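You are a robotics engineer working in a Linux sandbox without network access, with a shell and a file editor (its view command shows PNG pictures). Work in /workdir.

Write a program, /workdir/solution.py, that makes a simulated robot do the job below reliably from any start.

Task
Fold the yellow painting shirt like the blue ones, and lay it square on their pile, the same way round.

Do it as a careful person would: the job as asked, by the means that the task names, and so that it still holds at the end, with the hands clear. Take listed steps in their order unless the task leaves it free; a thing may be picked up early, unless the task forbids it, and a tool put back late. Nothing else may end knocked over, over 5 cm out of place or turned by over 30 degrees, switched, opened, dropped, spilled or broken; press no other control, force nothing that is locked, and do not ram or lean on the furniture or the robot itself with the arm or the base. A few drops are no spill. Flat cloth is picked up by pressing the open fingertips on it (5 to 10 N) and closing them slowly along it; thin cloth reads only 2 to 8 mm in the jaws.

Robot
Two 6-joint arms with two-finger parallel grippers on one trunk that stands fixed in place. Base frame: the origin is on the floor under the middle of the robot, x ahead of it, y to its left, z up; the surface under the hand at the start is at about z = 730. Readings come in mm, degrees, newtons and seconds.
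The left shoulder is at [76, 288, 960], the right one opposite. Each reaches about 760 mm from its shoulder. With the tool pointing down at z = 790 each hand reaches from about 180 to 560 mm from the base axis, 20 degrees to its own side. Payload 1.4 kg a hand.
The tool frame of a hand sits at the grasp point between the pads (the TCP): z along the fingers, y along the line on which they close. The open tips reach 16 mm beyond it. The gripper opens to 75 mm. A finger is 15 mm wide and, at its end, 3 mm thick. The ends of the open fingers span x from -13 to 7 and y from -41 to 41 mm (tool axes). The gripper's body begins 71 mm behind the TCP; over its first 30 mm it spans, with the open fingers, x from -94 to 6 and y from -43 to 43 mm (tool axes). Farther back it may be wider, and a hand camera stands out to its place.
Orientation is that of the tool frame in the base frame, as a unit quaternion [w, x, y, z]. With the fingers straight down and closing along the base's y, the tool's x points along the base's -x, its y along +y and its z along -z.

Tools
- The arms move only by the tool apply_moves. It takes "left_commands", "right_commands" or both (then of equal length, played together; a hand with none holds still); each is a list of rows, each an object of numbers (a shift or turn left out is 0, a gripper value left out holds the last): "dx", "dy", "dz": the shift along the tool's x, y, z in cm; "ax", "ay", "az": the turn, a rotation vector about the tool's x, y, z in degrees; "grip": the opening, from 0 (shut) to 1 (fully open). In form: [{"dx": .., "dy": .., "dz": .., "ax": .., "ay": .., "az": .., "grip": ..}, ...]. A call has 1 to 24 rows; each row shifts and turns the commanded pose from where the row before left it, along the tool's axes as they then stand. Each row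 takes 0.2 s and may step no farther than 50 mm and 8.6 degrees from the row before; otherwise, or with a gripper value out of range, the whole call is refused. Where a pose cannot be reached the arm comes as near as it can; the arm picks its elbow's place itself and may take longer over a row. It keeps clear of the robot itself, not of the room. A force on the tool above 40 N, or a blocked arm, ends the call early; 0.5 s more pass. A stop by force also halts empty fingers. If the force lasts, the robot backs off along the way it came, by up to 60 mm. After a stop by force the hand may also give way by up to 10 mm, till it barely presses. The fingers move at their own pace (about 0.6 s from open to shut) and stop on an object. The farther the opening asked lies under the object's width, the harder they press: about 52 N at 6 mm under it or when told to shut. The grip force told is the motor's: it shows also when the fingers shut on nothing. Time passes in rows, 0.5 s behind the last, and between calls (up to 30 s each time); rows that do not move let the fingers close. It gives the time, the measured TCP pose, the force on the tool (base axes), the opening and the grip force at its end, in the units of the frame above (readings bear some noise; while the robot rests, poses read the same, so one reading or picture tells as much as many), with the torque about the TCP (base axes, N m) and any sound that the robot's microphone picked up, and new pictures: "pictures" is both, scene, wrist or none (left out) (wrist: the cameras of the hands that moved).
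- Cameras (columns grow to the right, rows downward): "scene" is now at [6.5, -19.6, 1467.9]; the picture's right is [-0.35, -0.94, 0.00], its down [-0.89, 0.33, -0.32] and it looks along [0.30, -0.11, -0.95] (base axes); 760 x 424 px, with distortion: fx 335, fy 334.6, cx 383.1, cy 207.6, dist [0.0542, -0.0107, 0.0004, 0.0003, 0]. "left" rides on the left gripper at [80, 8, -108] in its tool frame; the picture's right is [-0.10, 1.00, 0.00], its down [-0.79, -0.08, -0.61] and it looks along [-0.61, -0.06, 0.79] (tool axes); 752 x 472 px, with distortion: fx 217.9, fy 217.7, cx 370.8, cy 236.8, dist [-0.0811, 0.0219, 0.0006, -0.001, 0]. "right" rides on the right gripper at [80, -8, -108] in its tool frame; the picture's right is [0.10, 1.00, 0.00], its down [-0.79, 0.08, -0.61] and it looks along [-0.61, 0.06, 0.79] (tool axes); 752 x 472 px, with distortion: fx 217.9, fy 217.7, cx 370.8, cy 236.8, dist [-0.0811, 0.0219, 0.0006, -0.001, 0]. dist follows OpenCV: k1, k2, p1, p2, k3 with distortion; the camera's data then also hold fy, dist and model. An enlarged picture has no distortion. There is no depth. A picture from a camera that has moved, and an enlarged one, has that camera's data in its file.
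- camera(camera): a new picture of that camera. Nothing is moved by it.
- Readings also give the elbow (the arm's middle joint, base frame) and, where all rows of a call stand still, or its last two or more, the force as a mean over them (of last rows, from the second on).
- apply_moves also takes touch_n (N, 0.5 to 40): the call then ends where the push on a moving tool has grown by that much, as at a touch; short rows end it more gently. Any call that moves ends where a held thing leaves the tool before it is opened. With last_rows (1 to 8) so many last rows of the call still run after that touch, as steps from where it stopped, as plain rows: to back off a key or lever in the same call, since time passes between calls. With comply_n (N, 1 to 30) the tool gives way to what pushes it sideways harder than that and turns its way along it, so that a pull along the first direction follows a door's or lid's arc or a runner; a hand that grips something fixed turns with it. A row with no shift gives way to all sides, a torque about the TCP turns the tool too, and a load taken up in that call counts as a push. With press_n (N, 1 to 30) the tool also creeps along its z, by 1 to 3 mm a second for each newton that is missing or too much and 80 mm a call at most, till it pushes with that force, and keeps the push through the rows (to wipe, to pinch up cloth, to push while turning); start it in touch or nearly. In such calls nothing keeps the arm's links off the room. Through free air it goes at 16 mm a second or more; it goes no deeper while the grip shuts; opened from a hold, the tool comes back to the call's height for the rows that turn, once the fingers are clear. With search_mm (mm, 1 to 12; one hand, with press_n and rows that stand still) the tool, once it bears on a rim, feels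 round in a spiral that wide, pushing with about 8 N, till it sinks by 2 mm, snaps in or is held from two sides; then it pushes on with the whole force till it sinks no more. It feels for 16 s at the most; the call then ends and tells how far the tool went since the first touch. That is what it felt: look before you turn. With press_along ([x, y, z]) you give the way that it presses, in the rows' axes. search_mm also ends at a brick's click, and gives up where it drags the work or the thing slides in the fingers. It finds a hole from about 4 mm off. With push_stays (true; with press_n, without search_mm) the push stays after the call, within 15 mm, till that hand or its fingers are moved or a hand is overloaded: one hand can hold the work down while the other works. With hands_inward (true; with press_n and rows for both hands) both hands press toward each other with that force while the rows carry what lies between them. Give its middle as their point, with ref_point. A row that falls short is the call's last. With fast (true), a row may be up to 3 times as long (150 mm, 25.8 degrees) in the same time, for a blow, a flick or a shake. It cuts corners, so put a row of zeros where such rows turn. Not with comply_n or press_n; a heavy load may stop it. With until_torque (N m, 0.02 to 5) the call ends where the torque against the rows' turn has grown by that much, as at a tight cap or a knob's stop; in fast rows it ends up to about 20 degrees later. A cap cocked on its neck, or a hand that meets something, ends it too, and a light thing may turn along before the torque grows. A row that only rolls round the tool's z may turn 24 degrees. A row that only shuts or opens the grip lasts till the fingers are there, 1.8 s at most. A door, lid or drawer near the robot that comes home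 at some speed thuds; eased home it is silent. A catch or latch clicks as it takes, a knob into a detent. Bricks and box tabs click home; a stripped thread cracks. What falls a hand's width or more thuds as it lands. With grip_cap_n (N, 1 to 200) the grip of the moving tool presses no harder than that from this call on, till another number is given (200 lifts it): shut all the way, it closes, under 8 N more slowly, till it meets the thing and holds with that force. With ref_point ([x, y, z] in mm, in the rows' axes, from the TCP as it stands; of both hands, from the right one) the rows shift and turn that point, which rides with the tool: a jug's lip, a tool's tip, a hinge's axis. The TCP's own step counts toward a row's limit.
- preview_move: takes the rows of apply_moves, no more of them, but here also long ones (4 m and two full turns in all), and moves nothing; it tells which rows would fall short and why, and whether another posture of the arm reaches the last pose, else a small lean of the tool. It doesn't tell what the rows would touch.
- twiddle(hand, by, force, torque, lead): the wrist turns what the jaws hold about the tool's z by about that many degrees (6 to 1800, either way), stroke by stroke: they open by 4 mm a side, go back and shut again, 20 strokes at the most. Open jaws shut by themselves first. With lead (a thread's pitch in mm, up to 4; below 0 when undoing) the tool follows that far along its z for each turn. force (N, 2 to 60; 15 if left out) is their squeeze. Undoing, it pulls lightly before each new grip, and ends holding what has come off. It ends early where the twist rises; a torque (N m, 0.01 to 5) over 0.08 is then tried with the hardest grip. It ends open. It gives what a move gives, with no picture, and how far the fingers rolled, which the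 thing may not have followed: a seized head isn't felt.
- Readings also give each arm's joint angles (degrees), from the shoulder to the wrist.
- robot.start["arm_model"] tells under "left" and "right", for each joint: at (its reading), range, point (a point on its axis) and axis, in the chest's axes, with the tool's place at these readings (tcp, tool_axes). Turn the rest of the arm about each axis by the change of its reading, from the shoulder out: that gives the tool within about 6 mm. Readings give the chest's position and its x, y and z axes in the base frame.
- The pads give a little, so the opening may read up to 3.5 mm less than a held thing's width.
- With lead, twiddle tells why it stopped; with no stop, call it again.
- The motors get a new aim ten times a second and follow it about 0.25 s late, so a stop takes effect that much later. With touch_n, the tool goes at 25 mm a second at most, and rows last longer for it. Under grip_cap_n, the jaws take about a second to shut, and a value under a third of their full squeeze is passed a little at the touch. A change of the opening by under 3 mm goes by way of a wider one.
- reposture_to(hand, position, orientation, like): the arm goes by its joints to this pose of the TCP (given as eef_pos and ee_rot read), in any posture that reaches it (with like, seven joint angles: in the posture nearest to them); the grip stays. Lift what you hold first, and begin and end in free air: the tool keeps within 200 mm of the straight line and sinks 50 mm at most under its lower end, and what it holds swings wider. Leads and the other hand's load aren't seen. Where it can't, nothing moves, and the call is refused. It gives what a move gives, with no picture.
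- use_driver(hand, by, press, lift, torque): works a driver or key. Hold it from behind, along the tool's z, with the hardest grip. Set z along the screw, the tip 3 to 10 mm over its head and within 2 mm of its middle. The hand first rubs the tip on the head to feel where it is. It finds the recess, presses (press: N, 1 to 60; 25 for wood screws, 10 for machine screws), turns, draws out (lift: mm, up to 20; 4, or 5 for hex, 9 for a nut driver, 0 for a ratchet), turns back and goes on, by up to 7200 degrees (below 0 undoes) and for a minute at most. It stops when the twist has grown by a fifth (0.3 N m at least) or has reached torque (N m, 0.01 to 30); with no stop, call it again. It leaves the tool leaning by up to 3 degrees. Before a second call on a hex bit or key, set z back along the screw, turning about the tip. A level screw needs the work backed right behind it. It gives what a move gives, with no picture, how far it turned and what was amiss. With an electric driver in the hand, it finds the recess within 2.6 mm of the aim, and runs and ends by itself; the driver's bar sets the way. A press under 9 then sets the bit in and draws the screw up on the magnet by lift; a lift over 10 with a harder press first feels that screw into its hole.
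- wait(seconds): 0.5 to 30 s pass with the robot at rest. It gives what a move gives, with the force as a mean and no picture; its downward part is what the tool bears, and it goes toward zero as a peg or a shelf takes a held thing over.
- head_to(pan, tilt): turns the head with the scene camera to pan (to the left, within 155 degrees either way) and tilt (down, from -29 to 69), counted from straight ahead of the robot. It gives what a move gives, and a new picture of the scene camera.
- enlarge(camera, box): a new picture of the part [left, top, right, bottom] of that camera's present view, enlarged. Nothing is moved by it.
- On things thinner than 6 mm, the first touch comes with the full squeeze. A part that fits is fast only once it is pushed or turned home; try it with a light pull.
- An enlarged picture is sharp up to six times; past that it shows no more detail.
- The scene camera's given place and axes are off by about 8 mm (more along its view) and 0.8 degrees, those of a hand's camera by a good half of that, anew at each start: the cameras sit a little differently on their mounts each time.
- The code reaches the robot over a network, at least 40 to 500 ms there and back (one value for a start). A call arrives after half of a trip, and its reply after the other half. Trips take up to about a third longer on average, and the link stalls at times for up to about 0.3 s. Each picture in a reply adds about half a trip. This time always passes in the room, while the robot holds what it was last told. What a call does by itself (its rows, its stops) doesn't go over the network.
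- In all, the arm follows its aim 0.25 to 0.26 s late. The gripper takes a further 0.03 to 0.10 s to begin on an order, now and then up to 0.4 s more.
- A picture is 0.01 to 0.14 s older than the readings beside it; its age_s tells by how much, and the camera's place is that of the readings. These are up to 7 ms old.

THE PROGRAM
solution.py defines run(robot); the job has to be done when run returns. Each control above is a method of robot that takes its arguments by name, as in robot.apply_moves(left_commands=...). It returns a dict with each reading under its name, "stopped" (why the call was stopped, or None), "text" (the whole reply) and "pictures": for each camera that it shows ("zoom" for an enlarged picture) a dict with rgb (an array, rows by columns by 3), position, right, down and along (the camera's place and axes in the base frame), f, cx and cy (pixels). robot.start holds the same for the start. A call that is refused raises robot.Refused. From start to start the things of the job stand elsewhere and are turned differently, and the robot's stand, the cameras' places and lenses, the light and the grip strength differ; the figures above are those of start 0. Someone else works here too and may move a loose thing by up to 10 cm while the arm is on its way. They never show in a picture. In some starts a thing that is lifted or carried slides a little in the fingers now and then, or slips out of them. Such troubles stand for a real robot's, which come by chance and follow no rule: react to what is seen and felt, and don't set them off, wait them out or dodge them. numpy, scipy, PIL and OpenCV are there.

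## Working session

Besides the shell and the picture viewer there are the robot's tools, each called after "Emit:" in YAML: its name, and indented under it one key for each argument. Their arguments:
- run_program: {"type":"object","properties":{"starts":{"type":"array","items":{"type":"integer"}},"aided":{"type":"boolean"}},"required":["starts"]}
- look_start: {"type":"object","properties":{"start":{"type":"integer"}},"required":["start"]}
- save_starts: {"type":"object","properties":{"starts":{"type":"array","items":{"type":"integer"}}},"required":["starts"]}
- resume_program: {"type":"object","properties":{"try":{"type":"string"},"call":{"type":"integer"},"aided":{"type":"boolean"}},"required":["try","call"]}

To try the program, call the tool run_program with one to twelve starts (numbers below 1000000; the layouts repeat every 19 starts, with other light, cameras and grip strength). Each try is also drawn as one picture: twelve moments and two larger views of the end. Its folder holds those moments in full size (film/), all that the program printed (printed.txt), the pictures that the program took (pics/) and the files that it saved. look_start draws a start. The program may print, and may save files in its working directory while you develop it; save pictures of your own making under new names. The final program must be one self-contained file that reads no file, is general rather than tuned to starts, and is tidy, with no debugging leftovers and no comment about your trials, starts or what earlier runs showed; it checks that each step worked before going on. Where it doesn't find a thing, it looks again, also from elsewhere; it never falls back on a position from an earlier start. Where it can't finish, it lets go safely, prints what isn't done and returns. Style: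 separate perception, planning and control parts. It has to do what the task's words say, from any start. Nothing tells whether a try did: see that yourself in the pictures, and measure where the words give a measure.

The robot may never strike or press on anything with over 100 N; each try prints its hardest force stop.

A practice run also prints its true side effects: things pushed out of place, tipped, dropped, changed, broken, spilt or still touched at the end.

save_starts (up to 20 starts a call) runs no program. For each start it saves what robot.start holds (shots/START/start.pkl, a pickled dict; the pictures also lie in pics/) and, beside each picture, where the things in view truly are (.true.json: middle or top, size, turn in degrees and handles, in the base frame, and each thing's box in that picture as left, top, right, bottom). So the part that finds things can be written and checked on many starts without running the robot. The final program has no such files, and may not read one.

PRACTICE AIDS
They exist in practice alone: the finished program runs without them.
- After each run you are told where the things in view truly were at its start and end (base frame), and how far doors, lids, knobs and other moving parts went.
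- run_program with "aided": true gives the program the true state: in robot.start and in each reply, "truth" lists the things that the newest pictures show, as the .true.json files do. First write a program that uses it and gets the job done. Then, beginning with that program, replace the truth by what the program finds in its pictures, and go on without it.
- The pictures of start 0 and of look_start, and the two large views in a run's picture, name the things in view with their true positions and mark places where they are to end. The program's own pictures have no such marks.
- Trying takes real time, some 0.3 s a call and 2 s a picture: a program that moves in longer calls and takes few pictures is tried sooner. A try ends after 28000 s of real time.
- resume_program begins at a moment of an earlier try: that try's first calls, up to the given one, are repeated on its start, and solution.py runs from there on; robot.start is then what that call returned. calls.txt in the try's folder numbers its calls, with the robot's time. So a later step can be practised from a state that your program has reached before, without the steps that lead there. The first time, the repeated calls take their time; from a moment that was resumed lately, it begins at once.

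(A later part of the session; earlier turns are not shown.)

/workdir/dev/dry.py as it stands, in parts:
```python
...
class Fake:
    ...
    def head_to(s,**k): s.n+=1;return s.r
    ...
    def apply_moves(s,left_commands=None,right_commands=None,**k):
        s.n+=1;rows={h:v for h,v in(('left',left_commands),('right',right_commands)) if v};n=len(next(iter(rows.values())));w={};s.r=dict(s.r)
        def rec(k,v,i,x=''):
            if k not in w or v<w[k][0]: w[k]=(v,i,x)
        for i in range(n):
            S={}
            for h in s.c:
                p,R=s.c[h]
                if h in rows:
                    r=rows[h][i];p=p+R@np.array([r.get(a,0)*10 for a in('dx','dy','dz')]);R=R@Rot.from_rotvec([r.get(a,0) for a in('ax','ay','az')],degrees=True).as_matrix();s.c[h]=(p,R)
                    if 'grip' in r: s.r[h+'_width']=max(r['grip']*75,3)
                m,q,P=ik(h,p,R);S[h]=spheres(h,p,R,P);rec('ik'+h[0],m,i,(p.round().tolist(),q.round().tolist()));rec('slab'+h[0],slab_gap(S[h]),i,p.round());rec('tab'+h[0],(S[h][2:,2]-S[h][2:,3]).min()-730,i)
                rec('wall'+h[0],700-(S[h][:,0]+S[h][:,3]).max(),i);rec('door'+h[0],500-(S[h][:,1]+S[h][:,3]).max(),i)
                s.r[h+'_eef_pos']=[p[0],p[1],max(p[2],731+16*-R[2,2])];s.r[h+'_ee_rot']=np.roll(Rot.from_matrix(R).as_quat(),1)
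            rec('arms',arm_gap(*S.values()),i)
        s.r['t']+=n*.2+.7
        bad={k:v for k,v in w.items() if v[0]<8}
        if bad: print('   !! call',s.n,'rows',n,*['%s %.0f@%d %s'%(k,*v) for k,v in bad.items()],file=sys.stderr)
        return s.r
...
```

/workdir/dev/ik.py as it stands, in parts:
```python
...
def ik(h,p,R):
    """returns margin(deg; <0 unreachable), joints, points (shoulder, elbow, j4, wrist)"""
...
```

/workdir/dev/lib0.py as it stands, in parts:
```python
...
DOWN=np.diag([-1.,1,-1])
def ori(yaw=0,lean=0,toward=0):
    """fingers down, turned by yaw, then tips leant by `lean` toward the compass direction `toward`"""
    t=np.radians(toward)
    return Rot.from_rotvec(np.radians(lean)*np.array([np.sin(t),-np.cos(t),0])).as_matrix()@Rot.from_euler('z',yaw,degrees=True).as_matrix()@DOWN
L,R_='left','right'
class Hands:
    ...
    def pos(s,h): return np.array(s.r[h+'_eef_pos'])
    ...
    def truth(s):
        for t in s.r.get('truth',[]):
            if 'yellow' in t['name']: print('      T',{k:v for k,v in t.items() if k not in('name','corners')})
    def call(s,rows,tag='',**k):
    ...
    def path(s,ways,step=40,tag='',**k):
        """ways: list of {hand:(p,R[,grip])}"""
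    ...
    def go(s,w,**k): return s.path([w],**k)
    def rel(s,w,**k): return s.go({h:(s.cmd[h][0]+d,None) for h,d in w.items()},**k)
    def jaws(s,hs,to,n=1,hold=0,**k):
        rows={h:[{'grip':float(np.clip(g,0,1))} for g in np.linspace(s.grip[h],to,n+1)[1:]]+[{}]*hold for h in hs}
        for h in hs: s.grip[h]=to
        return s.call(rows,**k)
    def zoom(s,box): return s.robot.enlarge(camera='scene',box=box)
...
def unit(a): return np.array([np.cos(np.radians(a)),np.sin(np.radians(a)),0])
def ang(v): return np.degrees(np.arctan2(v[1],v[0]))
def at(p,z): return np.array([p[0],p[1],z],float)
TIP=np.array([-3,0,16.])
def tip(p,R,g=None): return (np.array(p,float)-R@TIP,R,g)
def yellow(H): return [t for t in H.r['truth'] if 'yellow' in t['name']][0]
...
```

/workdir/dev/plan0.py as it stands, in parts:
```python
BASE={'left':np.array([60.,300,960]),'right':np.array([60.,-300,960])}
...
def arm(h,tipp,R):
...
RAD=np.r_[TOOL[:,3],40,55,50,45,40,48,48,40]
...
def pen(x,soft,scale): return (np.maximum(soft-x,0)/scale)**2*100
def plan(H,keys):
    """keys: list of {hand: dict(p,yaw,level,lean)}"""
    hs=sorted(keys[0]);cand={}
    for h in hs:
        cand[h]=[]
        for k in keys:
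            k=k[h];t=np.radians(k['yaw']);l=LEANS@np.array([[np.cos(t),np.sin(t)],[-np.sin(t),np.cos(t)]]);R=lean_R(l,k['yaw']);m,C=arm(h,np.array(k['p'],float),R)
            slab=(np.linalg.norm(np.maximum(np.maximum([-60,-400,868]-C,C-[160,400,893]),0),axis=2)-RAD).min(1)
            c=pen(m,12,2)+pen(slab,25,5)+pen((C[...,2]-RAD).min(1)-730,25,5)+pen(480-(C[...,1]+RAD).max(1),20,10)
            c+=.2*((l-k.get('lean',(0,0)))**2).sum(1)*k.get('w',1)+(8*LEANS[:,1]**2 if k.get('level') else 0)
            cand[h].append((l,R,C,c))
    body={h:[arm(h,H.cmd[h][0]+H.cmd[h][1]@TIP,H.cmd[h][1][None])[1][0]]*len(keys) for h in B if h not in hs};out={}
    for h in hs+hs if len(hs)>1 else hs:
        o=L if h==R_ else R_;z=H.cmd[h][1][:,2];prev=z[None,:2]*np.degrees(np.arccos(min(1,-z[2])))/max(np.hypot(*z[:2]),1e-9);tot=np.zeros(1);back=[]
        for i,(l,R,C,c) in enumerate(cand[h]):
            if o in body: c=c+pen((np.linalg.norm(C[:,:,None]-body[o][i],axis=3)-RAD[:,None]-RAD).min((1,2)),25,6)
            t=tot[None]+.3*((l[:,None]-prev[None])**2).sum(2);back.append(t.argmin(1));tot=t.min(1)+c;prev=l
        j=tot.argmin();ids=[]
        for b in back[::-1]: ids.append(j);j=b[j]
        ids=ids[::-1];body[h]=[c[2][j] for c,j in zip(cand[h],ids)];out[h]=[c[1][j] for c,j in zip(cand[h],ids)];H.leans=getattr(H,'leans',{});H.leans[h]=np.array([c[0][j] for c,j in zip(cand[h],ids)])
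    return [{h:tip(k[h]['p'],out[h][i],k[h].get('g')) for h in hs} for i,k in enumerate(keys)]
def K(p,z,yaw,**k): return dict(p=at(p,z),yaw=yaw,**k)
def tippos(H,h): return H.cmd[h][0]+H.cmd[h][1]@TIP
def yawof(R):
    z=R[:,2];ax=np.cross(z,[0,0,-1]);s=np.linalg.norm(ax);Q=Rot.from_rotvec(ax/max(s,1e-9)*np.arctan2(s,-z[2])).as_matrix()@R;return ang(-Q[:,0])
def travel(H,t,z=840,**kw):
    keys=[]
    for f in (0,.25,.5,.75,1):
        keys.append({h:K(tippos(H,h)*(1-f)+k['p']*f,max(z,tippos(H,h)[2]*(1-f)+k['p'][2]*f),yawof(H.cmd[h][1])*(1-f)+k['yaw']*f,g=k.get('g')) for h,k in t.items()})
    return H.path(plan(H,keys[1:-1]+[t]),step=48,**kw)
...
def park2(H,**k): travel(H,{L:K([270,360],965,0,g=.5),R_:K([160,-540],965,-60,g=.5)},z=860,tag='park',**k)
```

View /workdir/pics/m.png

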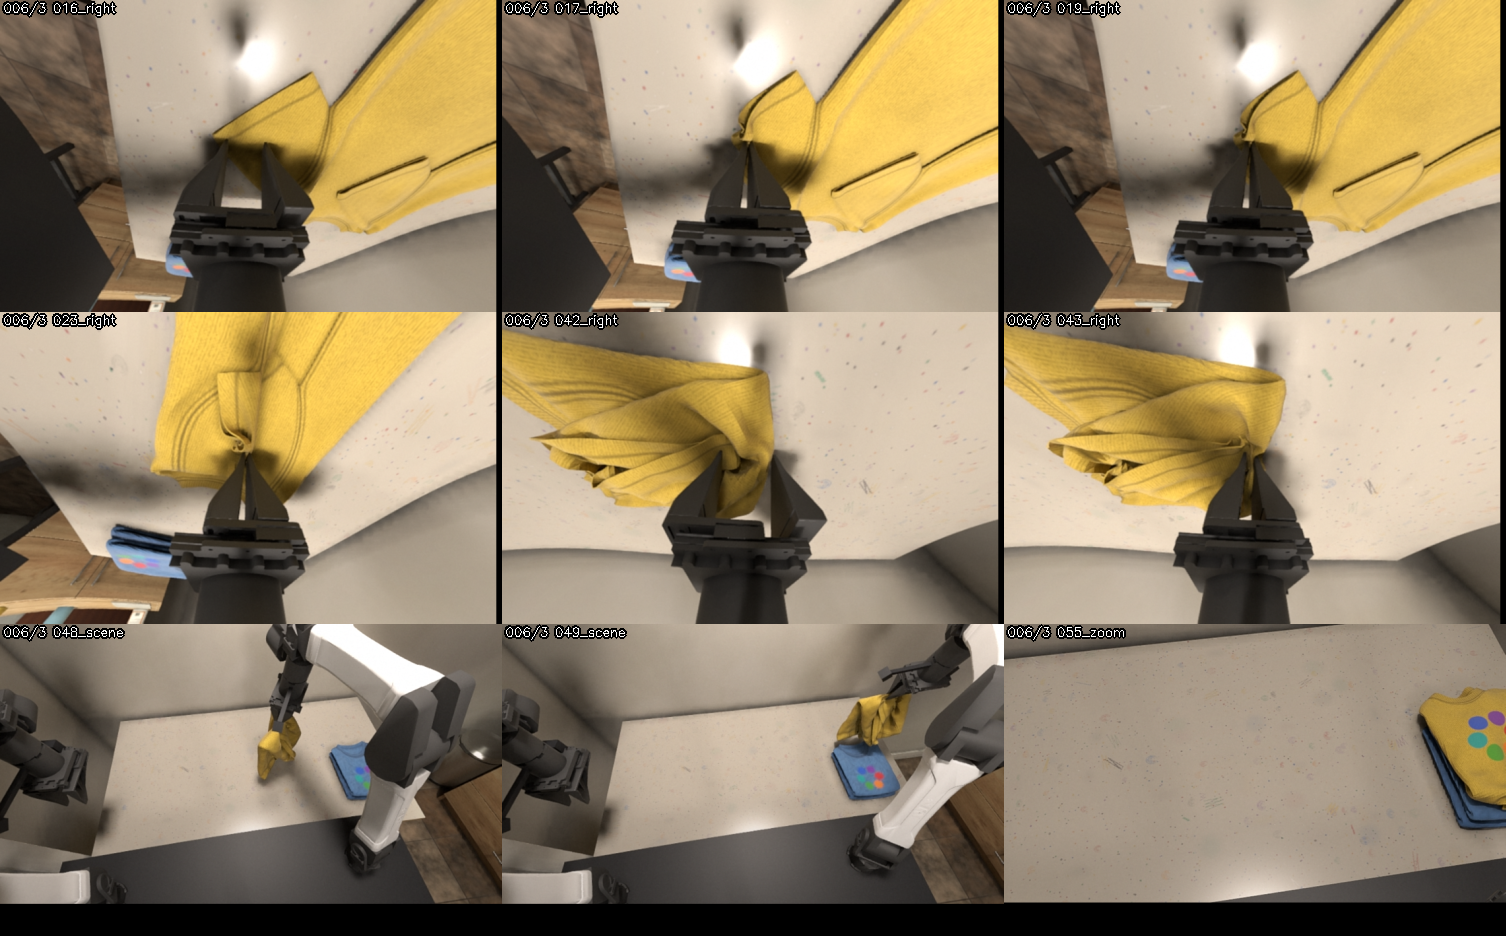

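```bash
cd /workdir; cat >> dev/plan0.py <<'E'
def compliance(h,p,R):
    m,C=arm(h,np.array(p,float),R[None]);C=C[0];el,j4,W=C[9],C[13],C[14];ax5=(C[15]-W)/45
    e=at(W-BASE[h],0);e/=np.linalg.norm(e);n=np.array([-e[1],e[0],0]);sh=BASE[h]+20*e
    J=np.array([np.cross(a,p-q) for a,q in (([0,0,1.],BASE[h]),(n,sh),(n,el),(n,j4),(ax5,W),(R[:,2],W))]).T
    return J@np.diag(1/np.array([90e3,90e3,90e3,25e3,25e3,25e3]))@J.T
def pinch3(H,t,opening=.5,z=732,force=7,pic=None,pref={}):
    travel(H,{h:K(p,z+45,yaw,level=1,g=opening,**pref.get(h,{})) for h,(p,yaw) in t.items()},tag='travel')
    w=plan(H,[{h:K(p,z+15,yaw,level=1,**pref.get(h,{})) for h,(p,yaw) in t.items()}]);print('lean',*[H.leans[h] for h in t])
    R={h:w[0][h][1] for h in t};todo=list(t)
    for k in range(3):
        C={h:compliance(h,at(t[h][0],z),R[h])[:,2] for h in todo}
        H.path([{h:tip(at(t[h][0],z+18),R[h],opening) for h in todo},{h:tip(at(t[h][0],z),R[h]) for h in todo},{h:tip(at(t[h][0],z-4)-3*C[h],R[h]) for h in todo}],step=12,tag='touch')
        H.go({h:tip(at(t[h][0],(H.pos(h)+R[h]@TIP)[2])-(force+2*k)*C[h],R[h]) for h in todo},step=12,tag='press',pictures=pic)
        H.call({h:[{'grip':float(g),'dz':.01*(-1)**i} for i,g in enumerate(np.linspace(opening,0,5)[1:])] for h in todo},tag='close',pictures=pic)
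        if H.r['stopped']: H.jaws(todo,0,tag='close2')
        for h in todo: H.grip[h]=0
        todo=[h for h in todo if H.r[h+'_width']<1]
        if not todo: break
    H.go({h:tip(at(t[h][0],z+12),R[h]) for h in t},step=25,tag='ease')
_log=[]
def print(*a):
    _log.append(' '.join(map(str,a)))
def run(robot):
    try: run0(robot)
    finally:
        if hasattr(robot,'twiddle'): open('log.txt','w').write('\n'.join(_log)+'\n')
E
python3 - <<'E'
import builtins
exec(open('/workdir/dev/lib0.py').read());exec(open('/workdir/dev/plan0.py').read())
class Hh: cmd={L:(np.array([300,300,900.]),DOWN),R_:(np.array([300,-300,900.]),DOWN)}
for al,cx,cy in ((-90,380,0),(-90,380,60),(-90,350,60),(-75,380,0),(-75,380,50),(-60,380,0)):
  for dy in (0,15):
    H=Hh();w=unit(al+90);c=np.array([cx,cy,0])
    k={L:K(c+w*65,740,al+90+dy,level=1,w=.1),R_:K(c-w*65,740,al+90+dy,level=1,w=.1)};o=plan(H,[k,k,k])[-1]
    A={h:arm(h,k[h]['p'],o[h][1][None]) for h in B}
    gap=(np.linalg.norm(A[L][1][0][:,None]-A[R_][1][0],axis=2)-RAD[:,None]-RAD).min();C=A[R_][1]
    slab=(np.linalg.norm(np.maximum(np.maximum([-60,-400,868]-C,C-[160,400,893]),0),axis=2)-RAD).min()
    builtins.print(al,cx,cy,dy,H.leans[L][-1],H.leans[R_][-1],A[L][0],A[R_][0],round(gap),round(slab))
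E
```

```text
-90 380 0 0 [28.  0.] [40.  0.] [33.5] [50.] 8 22
-90 380 0 15 [-2.8 -4.9] [38.6 10.4] [12.] [43.8] 9 25
-90 380 60 0 [-4.  0.] [40.  0.] [14.8] [41.8] 20 22
-90 380 60 15 [-7.7 -2.1] [38.6 10.4] [13.5] [46.3] 21 25
-90 350 60 0 [-12.   0.] [32.  0.] [13.7] [41.1] 25 19
-90 350 60 15 [-11.6  -3.1] [30.9  8.3] [18.] [44.6] 15 21
-75 380 0 0 [-3.9 -1. ] [38.6 10.4] [11.1] [40.3] 20 27
-75 380 0 15 [-6.9 -4. ] [34.6 20. ] [12.6] [35.8] 21 36
-75 380 50 0 [-7.7 -2.1] [38.6 10.4] [15.1] [49.6] 30 27
-75 380 50 15 [-6.9 -4. ] [34.6 20. ] [19.4] [46.6] 21 36
-60 380 0 0 [-3.5 -2. ] [34.6 20. ] [19.4] [33.6] 20 42
-60 380 0 15 [-5.7 -5.7] [28.3 28.3] [21.7] [32.2] 21 51
```

```bash
cd /workdir; cat > dev/e4.py <<'E'
def run0(robot):
    H=Hands(robot);real=hasattr(robot,'twiddle')
    y=yellow(H);c=np.array(y['own_corners']);o=at((c[0]+c[1])/2,0);a=ang(np.array(y['neck'])-o);u=unit(a);v=unit(a+90)
    pile=[t for t in H.r['truth'] if 'folded' in t['name']][0]['centre']
    st={261:3,225:8,201:4,226:11,220:6,263:18,247:10,196:1}[int(c[0][0])]
    #        line open path  cross  transfer-lean
    V={3:(86,.42,'A','two',0),4:(86,.42,'B','two',30),6:(80,.42,'C','two',0),18:(92,.35,'A','two',30),
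       8:(86,.5,'B',.5,0),11:(80,.42,'A',1.,0),10:(86,.42,'C',.7,0),1:(80,.35,'B','two',15)}[st]
    line,op,path,cross,tl=V
    robot.head_to(pan=-8,tilt=60)
    cam=robot.start['pictures']['scene'];f=cam['f']
    def look(pile=False):
        park2(H);H.truth();H.zoom([int(cam['cx']+x*f) if i%2==0 else int(cam['cy']+x*f) for i,x in enumerate((.05,-.22,.85,.23) if pile else (-.55,-.26,.55,.34))])
    pl=o+u*25-v*line;pr=o+u*400-v*line;ln=375;m=(pl+pr)/2
    pinch3(H,{L:(pl,a+15),R_:(pr,a+20)},opening=op)
    def bar(c,z,al,tw=0,**k): return {L:K(at(c,0)-unit(al)*ln/2,z,al+tw*.75,**k),R_:K(at(c,0)+unit(al)*ln/2,z,al+tw,**k)}
    Y=30
    H.path(plan(H,[bar(m+[0,15,0],790,a-4,20),bar(m+[0,40,0],880,a-22,20),bar([380,0],1000,-45,20),bar([300,0],1100,-80,20),bar([215,0],1100,-90,20)]),step=36,tag='up');H.truth()
    S=lambda s,h,al=-90,**k:bar([215+s,Y*min(1,s/300) if al==-90 else Y],732+h,al,15,**k)
    H.path(plan(H,[S(0,343),S(85,260),S(185,168),S(320,40),S(360,22)]),step=28,tag='lay');H.truth()
    P={'A':[(320,90),(265,145),(205,150),(165,95),(130,50),(90,38),(55,16)],
       'B':[(320,90),(270,145),(225,135),(170,60),(140,42),(90,38),(55,16)],
       'C':[(320,90),(265,145),(205,140),(130,65),(90,40),(55,16)]}[path]
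    H.path(plan(H,[S(s,h,-89.9,lean=(25,0)) for s,h in P[:3]]),step=25,tag='back1',pictures='wrist');H.truth()
    H.path(plan(H,[S(s,h,-89.9,lean=(25,0)) for s,h in P[3:]]),step=20,tag='back2',pictures='both');H.truth()
    H.jaws(B,.4,tag='open');H.rel({h:[-25,0,60] for h in B},step=25,tag='off');look()
    y=yellow(H);c=np.array(y['own_corners']);neck=at(y['neck'],0)
    if not real: neck=np.array([345,Y-208,0.]);cen=np.array([345,Y,0.])
    else: cen=at(y['centre'],0)
    a=np.clip(ang(neck-cen),-95,-85);u=unit(a);w=unit(a+90);mid=neck-u*217
    x0=pile[0]-115;py=pile[1]
    if cross=='two':
        pinch3(H,{L:(mid+w*62,a+90),R_:(mid-w*62,a+90)},z=734,pic='wrist',pref={R_:dict(lean=(36,0))})
        def sp(c,z,al): return {L:K(at(c,0)+unit(al)*62,z,min(al,75),lean=-unit(al)[:2]*15),R_:K(at(c,0)-unit(al)*62,z,al,lean=unit(al)[:2]*36)}
        H.path(plan(H,[sp(mid,790,a+92),sp(mid,880,a+100),sp([350,30],970,35),sp([400,0],975,65),sp([450,-30],975,90)]),step=25,tag='lift',pictures='both');H.truth();print(H.leans)
        H.path(plan(H,[sp([450,-30],925,90),sp([370,-30],835,90),sp([300,-30],770,90),sp([270,-30],750,90)]),step=20,tag='down');print(H.leans)
        H.jaws(B,.4,tag='open');H.rel({h:[0,0,70] for h in B},step=25,tag='off');look()
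        neck=at(yellow(H)['neck'],0) if real else np.array([462,-30,0.]);g=np.array([272,-30,0])
        if tl:
            R=ori(-90,tl,0);lo=26*np.sin(np.radians(tl))
            travel(H,{R_:K(g+[-30,0,0],800,-90,lean=(tl,0),g=.7)});H.go({R_:tip(at(g+[-30,0,0],727+lo),R)},step=15,tag='foot');H.go({R_:tip(at(g+[18,0,0],727+lo),R)},step=12,tag='slide',pictures='wrist')
            H.path([{R_:tip(at(g+[18*q,0,0],727+lo*q),R,.7*q)} for q in (.8,.6,.4,.2,0)],tag='close',pictures='wrist')
        else: pinch3(H,{R_:(g,-90)},opening=.6,z=734,pic='wrist')
        keys=(K(g+[15,0,0],800,-90),K(g+[60,0,0],890,-90),K(g+[150,0,0],1005,-90),K([x0+230,(py+g[1])/2],1010,-90),K([x0+215,py],1010,-90));yaw=-90
    else:
        pinch3(H,{R_:(mid,a+90)},opening=cross,z=734,pic='wrist')
        keys=(K(mid,800,a+90),K(mid,890,a+90),K(mid,1005,10),K([x0+230,(py+mid[1])/2],1010,50),K([x0+215,py],1010,90));yaw=90
    H.path(plan(H,[{R_:k} for k in keys]),step=30,tag='carry',pictures='both');H.truth()
    H.path(plan(H,[{R_:K([x0+s,py],z,yaw)} for s,z in ((215,965),(150,890),(80,825),(22,790))]),step=18,tag='place');H.truth()
    H.jaws([R_],.5,tag='open');H.rel({R_:[0,0,70]},step=25,tag='off');look(True)
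E
cat dev/lib0.py dev/plan0.py dev/e4.py > solution.py; python3 dev/dry.py 3 4 6 18 8 11 10 1 2>&1 | cut -c1-200
```

```text
== start 3
   !! call 3 rows 8 tabr -4@7 
   !! call 4 rows 3 tabr -25@2 
   !! call 5 rows 4 tabr -25@0 
   !! call 6 rows 3 tabr -6@0 
   !! call 15 rows 16 slabr -27@13 [257. -33. 821.] arms 7@14 
   !! call 17 rows 1 slabr 3@0 [262.  25. 728.]
   !! call 18 rows 4 slabr 3@1 [262.  25. 728.]
   !! call 20 rows 22 slabr -27@7 [274.  24. 844.]
   !! call 26 rows 13 ikr 4@12 ([277.0, -39.0, 792.0], [24.0, 36.0, 131.0, 13.0, 48.0, 114.0])
   !! call 27 rows 6 ikr 4@2 ([277.0, -38.0, 765.0], [25.0, 41.0, 129.0, 12.0, 45.0, 114.0]) tabr -8@5 
   !! call 28 rows 1 ikr 5@0 ([271.0, -46.0, 728.0], [24.0, 48.0, 130.0, 5.0, 45.0, 113.0]) tabr -17@0 
   !! call 29 rows 4 ikr 5@0 ([271.0, -46.0, 728.0], [24.0, 48.0, 130.0, 4.0, 45.0, 113.0]) tabr -17@0 
   !! call 30 rows 2 ikr 4@1 ([277.0, -38.0, 759.0], [25.0, 42.0, 129.0, 10.0, 45.0, 114.0]) tabr -2@0 
   !! call 31 rows 24 ikr 7@0 ([286.0, -37.0, 786.0], [25.0, 40.0, 120.0, 31.0, 43.0, 111.0])
   t 79 calls 37
== start 4
   !! call 15 rows 16 slabr -27@13 [257. -33. 821.] arms 7@14 
   !! call 17 rows 1 slabr 3@0 [262.  25. 728.]
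   !! call 18 rows 4 slabr 3@1 [262.  25. 728.]
   !! call 20 rows 22 slabr -27@7 [274.  24. 844.]
   !! call 27 rows 10 ikr -37@9 ([234.0, -27.0, 754.0], [68.0, 24.0, 146.0, -2.0, -28.0, 155.0]) slabr -43@9 [234. -27. 754.]
   !! call 28 rows 4 ikr -35@0 ([246.0, -27.0, 754.0], [66.0, 25.0, 145.0, -3.0, -27.0, 153.0]) slabr -42@0 [246. -27. 754.]
   !! call 29 rows 5 ikr -31@4 ([264.0, -27.0, 741.0], [62.0, 29.0, 143.0, -7.0, -26.0, 149.0]) slabr -27@4 [264. -27. 741.]
   !! call 30 rows 24 ikr -26@0 ([267.0, -28.0, 749.0], [57.0, 25.0, 143.0, -5.0, -17.0, 144.0]) slabr -5@0 [267. -28. 749.]
   t 81 calls 36
== start 6
   !! call 4 rows 2 tabl 8@1 
   !! call 5 rows 4 tabl 8@0 
   !! call 15 rows 16 slabr -27@13 [257. -33. 821.] arms 7@14 
   !! call 17 rows 1 slabr 3@0 [262.  25. 728.]
   !! call 18 rows 4 slabr 3@1 [262.  25. 728.]
   !! call 20 rows 22 slabr -27@7 [274.  24. 844.]
   !! call 26 rows 13 ikr 4@12 ([277.0, -39.0, 792.0], [24.0, 36.0, 131.0, 13.0, 48.0, 114.0])
   !! call 27 rows 6 ikr 4@2 ([277.0, -38.0, 765.0], [25.0, 41.0, 129.0, 12.0, 45.0, 114.0]) tabr -8@5 
   !! call 28 rows 1 ikr 5@0 ([271.0, -46.0, 728.0], [24.0, 48.0, 130.0, 5.0, 45.0, 113.0]) tabr -17@0 
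   !! call 29 rows 4 ikr 5@0 ([271.0, -46.0, 728.0], [24.0, 48.0, 130.0, 4.0, 45.0, 113.0]) tabr -17@0 
   !! call 30 rows 2 ikr 4@1 ([277.0, -38.0, 759.0], [25.0, 42.0, 129.0, 10.0, 45.0, 114.0]) tabr -2@0 
   !! call 31 rows 24 ikr 7@0 ([286.0, -37.0, 786.0], [25.0, 40.0, 120.0, 31.0, 43.0, 111.0])
   t 79 calls 37
== start 18
   !! call 2 rows 11 ikl 7@0 ([253.0, 94.0, 999.0], [-41.0, 9.0, 90.0, 81.0, 0.0, -42.0])
   !! call 3 rows 8 tabr 8@7 
   !! call 4 rows 3 tabr -11@2 
   !! call 5 rows 4 tabr -11@0 
   !! call 6 rows 3 tabr 6@0 
   !! call 15 rows 16 slabr -27@13 [257. -33. 821.] arms 7@14 
   !! call 17 rows 1 slabr 3@0 [262.  25. 728.]
   !! call 18 rows 4 slabr 3@1 [262.  25. 728.]
   !! call 20 rows 22 slabr -27@7 [274.  24. 844.]
   !! call 27 rows 10 ikr -37@9 ([234.0, -27.0, 754.0], [68.0, 24.0, 146.0, -2.0, -28.0, 155.0]) slabr -43@9 [234. -27. 754.]
   !! call 28 rows 4 ikr -35@0 ([246.0, -27.0, 754.0], [66.0, 25.0, 145.0, -3.0, -27.0, 153.0]) slabr -42@0 [246. -27. 754.]
   !! call 29 rows 5 ikr -31@4 ([264.0, -27.0, 741.0], [62.0, 29.0, 143.0, -7.0, -26.0, 149.0]) slabr -27@4 [264. -27. 741.]
   !! call 30 rows 24 ikr -26@0 ([267.0, -28.0, 749.0], [57.0, 25.0, 143.0, -5.0, -17.0, 144.0]) slabr -5@0 [267. -28. 749.]
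   t 81 calls 36
== start 8
   !! call 3 rows 8 tabr -4@7 
   !! call 4 rows 3 tabr -25@2 
   !! call 5 rows 4 tabr -25@0 
   !! call 6 rows 3 tabr -6@0 
   t 58 calls 26
== start 11
   t 57 calls 26
== start 10
   !! call 4 rows 2 tabr 2@1 
   !! call 5 rows 4 tabr 2@0 
   t 56 calls 25
== start 1
   !! call 4 rows 2 tabl 6@1 
   !! call 5 rows 4 tabl 6@0 
   !! call 15 rows 16 slabr -27@13 [257. -33. 821.] arms 7@14 
   !! call 17 rows 1 slabr 3@0 [262.  25. 728.]
   !! call 18 rows 4 slabr 3@1 [262.  25. 728.]
   !! call 20 rows 22 slabr -27@7 [274.  24. 844.]
   !! call 27 rows 8 ikr -31@7 ([238.0, -27.0, 749.0], [60.0, 24.0, 139.0, 9.0, -13.0, 149.0]) slabr -9@7 [238. -27. 749.]
   !! call 28 rows 5 ikr -29@0 ([247.0, -27.0, 749.0], [58.0, 25.0, 138.0, 9.0, -13.0, 147.0]) slabr -1@0 [247. -27. 749.]
   !! call 29 rows 5 ikr -25@4 ([268.0, -27.0, 742.0], [54.0, 28.0, 136.0, 8.0, -12.0, 143.0])
   !! call 30 rows 24 ikr -21@0 ([271.0, -28.0, 751.0], [49.0, 26.0, 135.0, 10.0, -4.0, 139.0])
   t 80 calls 36
```

```bash
cd /workdir; python3 - <<'E'
s=open('dev/dry.py').read()
s=s.replace("m,q,P=ik(h,p,R);","p=np.array([p[0],p[1],max(p[2],733+16*-R[2,2])]);m,q,P=ik(h,p,R);").replace("v[0]<8","v[0]<4")
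open('dev/dry.py','w').write(s)
s=open('dev/plan0.py').read()
s=s.replace("def plan(H,keys):\n","""def plan(H,keys,dense=True):
    if dense:
        prev={h:K(tippos(H,h),tippos(H,h)[2],yawof(H.cmd[h][1])) for h in keys[0]};new=[]
        for k in keys:
            n=int(max(max(np.linalg.norm(k[h]['p']-prev[h]['p'])/45,abs(k[h]['yaw']-prev[h]['yaw'])/16) for h in k))+1
            for i in range(1,n): f=i/n;new.append({h:dict(k[h],p=prev[h]['p']*(1-f)+k[h]['p']*f,yaw=prev[h]['yaw']*(1-f)+k[h]['yaw']*f,level=0) for h in k})
            new.append(k);prev=k
        keys=new
""").replace("for h,(p,yaw) in t.items()}]);print('lean',*","for h,(p,yaw) in t.items()}],False);print('lean',*").replace("K(p,z+45,yaw,level=1,g=opening,**","K(p,z+32,yaw,level=1,g=opening,**").replace("def travel(H,t,z=840","def travel(H,t,z=815")
open('dev/plan0.py','w').write(s)
s=open('dev/e4.py').read()
a=s.index("    Y=30");b=s.index("    P={'A'")
s=s[:a]+"""    AL=-72;C0=np.array([272,-25,0]);W=unit(AL+90)
    H.path(plan(H,[bar(m+[0,15,0],790,a-4,20),bar(m+[0,40,0],880,a-22,20),bar([380,0],1000,-45,20),bar([320,-15],1100,-68,20),bar(C0,1100,AL,20)],False),step=36,tag='up');H.truth()
    S=lambda s,h,al=0,**k:bar(C0+s*W,732+h,AL,15,**k)
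    H.path(plan(H,[S(0,343),S(85,260),S(185,168),S(315,45),S(345,25)],False),step=28,tag='lay');H.truth()
"""+s[b:]
s=s.replace("P[:3]])","P[:3]],False)").replace("P[3:]])","P[3:]],False)")
s=s.replace("neck=np.array([345,Y-208,0.]);cen=np.array([345,Y,0.])","cen=C0+128*W;neck=cen+208*unit(AL)").replace("-95,-85","AL-5,AL+5")
a=s.index("    if cross=='two'");b=s.index("    else:\n        pinch3(H,{R_:(mid")
s=s[:a]+"""    if cross in('two','edge'):
        d=62 if cross=='two' else 74;yl,yr=(0,0) if cross=='two' else (-90,90);ll,lr=(10,34) if cross=='two' else (0,0)
        pinch3(H,{L:(mid+w*d,a+90+yl),R_:(mid-w*d,a+90+yr)},z=734,pic='wrist',opening=.55,pref={R_:dict(lean=w[:2]*lr)})
        def sp(c,z,al): return {L:K(at(c,0)+unit(al)*d,z,al+yl,lean=-unit(al)[:2]*ll),R_:K(at(c,0)-unit(al)*d,z,al+yr,lean=unit(al)[:2]*lr)}
        b=-58;ub=unit(b);g=np.array([350,30,0])
        H.path(plan(H,[sp(mid+ub*10,790,a+92),sp(mid+ub*40,880,a+96),sp(g+ub*130,975,b+90),sp(g+ub*180,975,b+90)]),step=25,tag='lift',pictures='both');H.truth()
        H.path(plan(H,[sp(g+ub*s,z,b+90) for s,z in((180,925),(100,835),(30,770),(0,750))]),step=23,tag='down')
        H.jaws(B,.4,tag='open');H.rel({h:[0,0,50] for h in B},step=25,tag='off');look()
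        yaw=b+90
        if tl:
            lo=26*np.sin(np.radians(tl));R=ori(yaw,tl,b)
            travel(H,{R_:K(g-ub*30,800,yaw,lean=ub[:2]*tl,g=.7,w=10)});H.go({R_:tip(at(g-ub*30,722+lo),R)},step=15,tag='foot');H.go({R_:tip(at(g+ub*18,722+lo),R)},step=12,tag='slide',pictures='wrist')
            H.path([{R_:tip(at(g+ub*18*q,722+lo*q),R,.7*q)} for q in (.8,.6,.4,.2,0)],tag='close',pictures='wrist')
        else: pinch3(H,{R_:(g,yaw)},opening=.6,z=734,pic='wrist')
        keys=(K(g+ub*15,800,yaw),K(g+ub*60,890,yaw),K(g+ub*150,1005,yaw),K([x0+215,py],1010,90));yaw=90
"""+s[b:]
s=s.replace("4:(86,.42,'B','two',30),6:(80,.42,'C','two',0)","4:(86,.42,'B','edge',30),6:(80,.42,'C','edge',0)").replace("K(mid,1005,10)","K(mid,1005,25)")
open('dev/e4.py','w').write(s)
E
cat dev/lib0.py dev/plan0.py dev/e4.py > solution.py; python3 dev/dry.py 3 4 6 18 8 11 10 1 2>&1 | cut -c1-200
```

```text
== start 3
   !! call 15 rows 20 slabr 0@15 [308. -52. 797.]
   !! call 23 rows 2 slabr -11@1 [287.  -9. 811.]
   !! call 24 rows 20 slabr -12@0 [287. -18. 816.]
   t 87 calls 38
== start 4
   !! call 29 rows 5 ikr -14@4 ([327.0, 61.0, 749.0], [60.0, 89.0, 14.0, 92.0, -26.0, 32.0])
   !! call 30 rows 4 ikr -12@0 ([334.0, 50.0, 749.0], [59.0, 89.0, 14.0, 91.0, -26.0, 30.0])
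   t 93 calls 39
== start 6
   t 92 calls 40
== start 18
   !! call 15 rows 20 slabr 0@15 [308. -52. 797.]
   !! call 23 rows 2 slabr -11@1 [287.  -9. 811.]
   !! call 24 rows 20 slabr -12@0 [287. -18. 816.]
   !! call 27 rows 5 ikr -14@4 ([327.0, 61.0, 749.0], [60.0, 89.0, 14.0, 92.0, -26.0, 32.0])
   !! call 28 rows 4 ikr -12@0 ([334.0, 50.0, 749.0], [59.0, 89.0, 14.0, 91.0, -26.0, 30.0])
   t 85 calls 36
== start 8
   t 60 calls 26
== start 11
   t 59 calls 26
== start 10
   t 59 calls 26
== start 1
   !! call 15 rows 20 slabr 0@15 [308. -52. 797.]
   !! call 23 rows 2 slabr -11@1 [287.  -9. 811.]
   !! call 24 rows 20 slabr -12@0 [287. -18. 816.]
   t 84 calls 36
```

```bash
cd /workdir && ls -la . dev runs 2>/dev/null | head -80 && cat dev/lib0.py
```

```text
.:
total 44
drwxr-xr-x  7 agent agent  4096 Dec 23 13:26 .
drwxr-xr-x 22 root  root   4096 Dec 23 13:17 ..
drwxr-xr-x  2 agent agent  4096 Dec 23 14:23 dev
drwxr-xr-x  2 agent agent  4096 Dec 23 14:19 pics
drwxr-xr-x 14 agent agent  4096 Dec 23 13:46 runs
drwxr-xr-x 21 agent agent  4096 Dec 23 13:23 shots
-rw-r--r--  1 agent agent 15448 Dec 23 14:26 solution.py
drwxr-xr-x  3 agent agent  4096 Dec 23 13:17 start0

dev:
total 72
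drwxr-xr-x 2 agent agent 4096 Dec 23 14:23 .
drwxr-xr-x 7 agent agent 4096 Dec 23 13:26 ..
-rw-r--r-- 1 agent agent 2144 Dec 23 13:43 camerr.py
-rw-r--r-- 1 agent agent 2330 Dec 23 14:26 dry.py
-rw-r--r-- 1 agent agent  799 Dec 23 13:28 e1.py
-rw-r--r-- 1 agent agent 2488 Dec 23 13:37 e2.py
-rw-r--r-- 1 agent agent 3846 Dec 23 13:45 e3.py
-rw-r--r-- 1 agent agent 4212 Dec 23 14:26 e4.py
-rw-r--r-- 1 agent agent 1841 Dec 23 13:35 ik.py
-rw-r--r-- 1 agent agent 1110 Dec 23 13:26 kin.py
-rw-r--r-- 1 agent agent 4519 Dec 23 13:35 lib0.py
-rw-r--r-- 1 agent agent  854 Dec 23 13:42 m.py
-rw-r--r-- 1 agent agent  639 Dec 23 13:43 o.py
-rw-r--r-- 1 agent agent 6717 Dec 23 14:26 plan0.py
-rw-r--r-- 1 agent agent 1338 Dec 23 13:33 vis.py

runs:
total 56
drwxr-xr-x 14 agent agent 4096 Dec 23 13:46 .
drwxr-xr-x  7 agent agent 4096 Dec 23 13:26 ..
drwxr-xr-x  3 agent agent 4096 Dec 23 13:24 002_start1
drwxr-xr-x  4 agent agent 4096 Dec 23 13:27 003_start0
drwxr-xr-x  4 agent agent 4096 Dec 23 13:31 004_start3
drwxr-xr-x  4 agent agent 4096 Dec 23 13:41 005_start3
drwxr-xr-x  4 agent agent 4096 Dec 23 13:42 005_start4
drwxr-xr-x  4 agent agent 4096 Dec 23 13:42 005_start8
drwxr-xr-x  4 agent agent 4096 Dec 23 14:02 006_start11
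drwxr-xr-x  4 agent agent 4096 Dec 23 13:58 006_start18
drwxr-xr-x  4 agent agent 4096 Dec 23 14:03 006_start3
drwxr-xr-x  4 agent agent 4096 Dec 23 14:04 006_start4
drwxr-xr-x  4 agent agent 4096 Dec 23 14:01 006_start6
drwxr-xr-x  4 agent agent 4096 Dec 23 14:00 006_start8
import numpy as np, time, cv2
from scipy.spatial.transform import Rotation as Rot
np.set_printoptions(precision=1,suppress=True,linewidth=200)
def q2R(q): return Rot.from_quat([q[1],q[2],q[3],q[0]]).as_matrix()
DOWN=np.diag([-1.,1,-1])
def ori(yaw=0,lean=0,toward=0):
    """fingers down, turned by yaw, then tips leant by `lean` toward the compass direction `toward`"""
    t=np.radians(toward)
    return Rot.from_rotvec(np.radians(lean)*np.array([np.sin(t),-np.cos(t),0])).as_matrix()@Rot.from_euler('z',yaw,degrees=True).as_matrix()@DOWN
L,R_='left','right'
class Hands:
    def __init__(s,robot):
        s.robot=robot;s.r=robot.start;s.cmd={};s.grip={}
        for h in (L,R_): s.sync(h); s.grip[h]=s.r[h+'_width']/75 if s.r[h+'_finger_force']<3 else 0
    def pos(s,h): return np.array(s.r[h+'_eef_pos'])
    def sync(s,h,rot=True): s.cmd[h]=(s.pos(h),q2R(s.r[h+'_ee_rot']) if rot else s.cmd[h][1])
    def log(s,tag,hs):
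        r=s.r
        print('%6.1f %s'%(r['t'],tag),'STOP '+str(r['stopped']) if r['stopped'] else '',*[f"| {h[0]} {s.pos(h)} e{s.pos(h)-s.cmd[h][0]} F{np.array(r[h+'_contact_force'])} w{r[h+'_width']} g{r[h+'_finger_force']}" for h in hs])
        for l in r['text'].split('\n'):
            if not l.startswith(('t:','left_','right_','chest','head pan','right joints','left joints','pictures')): print('      >',l)
    def truth(s):
        for t in s.r.get('truth',[]):
            if 'yellow' in t['name']: print('      T',{k:v for k,v in t.items() if k not in('name','corners')})
    def call(s,rows,tag='',**k):
        n=len(next(iter(rows.values())));pic=k.pop('pictures',None)
        for i in range(0,n,24):
            kk=dict(k)
            if pic and i+24>=n: kk['pictures']=pic
            s.r=s.robot.apply_moves(**{h+'_commands':v[i:i+24] for h,v in rows.items()},**kk)
            s.log(tag,rows)
            if s.r['stopped']:
                for h in rows: s.sync(h,False)
                break
        return s.r
    def path(s,ways,step=40,tag='',**k):
        """ways: list of {hand:(p,R[,grip])}"""
        hs=sorted({h for w in ways for h in w});rows={h:[] for h in hs}
        for w in ways:
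            n=1;t={}
            for h in hs:
                v=list(w.get(h,(None,None)))+[None]
                t[h]=(s.cmd[h][0] if v[0] is None else np.array(v[0],float),s.cmd[h][1] if v[1] is None else v[1],v[2])
                n=max(n,int(np.ceil(np.linalg.norm(t[h][0]-s.cmd[h][0])/step)),int(np.ceil(np.degrees(Rot.from_matrix(s.cmd[h][1].T@t[h][1]).magnitude())/8)))
            for h,(p,R,g) in t.items():
                p0,R0=s.cmd[h];rv=Rot.from_matrix(R0.T@R).as_rotvec()/n
                for i in range(n):
                    Ri=R0@Rot.from_rotvec(rv*i).as_matrix();d=Ri.T@(p-p0)/n/10
                    row=dict(zip(('dx','dy','dz','ax','ay','az'),map(float,[*d,*np.degrees(rv)])))
                    if g is not None: row['grip']=float(g)
                    rows[h].append(row)
                s.cmd[h]=(p,R)
                if g is not None: s.grip[h]=g
        return s.call(rows,tag,**k)
    def go(s,w,**k): return s.path([w],**k)
    def rel(s,w,**k): return s.go({h:(s.cmd[h][0]+d,None) for h,d in w.items()},**k)
    def jaws(s,hs,to,n=1,hold=0,**k):
        rows={h:[{'grip':float(np.clip(g,0,1))} for g in np.linspace(s.grip[h],to,n+1)[1:]]+[{}]*hold for h in hs}
        for h in hs: s.grip[h]=to
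        return s.call(rows,**k)
    def zoom(s,box): return s.robot.enlarge(camera='scene',box=box)
B=(L,R_)
def unit(a): return np.array([np.cos(np.radians(a)),np.sin(np.radians(a)),0])
def ang(v): return np.degrees(np.arctan2(v[1],v[0]))
def at(p,z): return np.array([p[0],p[1],z],float)
TIP=np.array([-3,0,16.])
def tip(p,R,g=None): return (np.array(p,float)-R@TIP,R,g)
def yellow(H): return [t for t in H.r['truth'] if 'yellow' in t['name']][0]
def pinch(H,t,opening=.55,depth=10,n=5,z=732,pic=None,hover=60):
    """t: {hand:(xy,R)}"""
    H.path([{h:tip(at(p,z+hover),R,opening) for h,(p,R) in t.items()},{h:tip(at(p,z+15),R) for h,(p,R) in t.items()}],tag='above')
    H.go({h:tip(at(p,z-depth),R) for h,(p,R) in t.items()},step=9,tag='press')
    for k in range(4):
        rows={h:[{'grip':float(g),'dz':.01*(-1)**i} for i,g in enumerate(np.linspace(H.r[h+'_width']/75,0,n+1)[1:])]+[{}] for h in t}
        r=H.call(rows,tag='close',pictures=pic)
        if not r['stopped']: break
        n=1
    for h in t: H.grip[h]=0
def park(H,**k):
    H.go({L:([270,380,980],ori(0),.6),R_:([160,-540,980],ori(-60),.6)},tag='park',step=48,**k)
```

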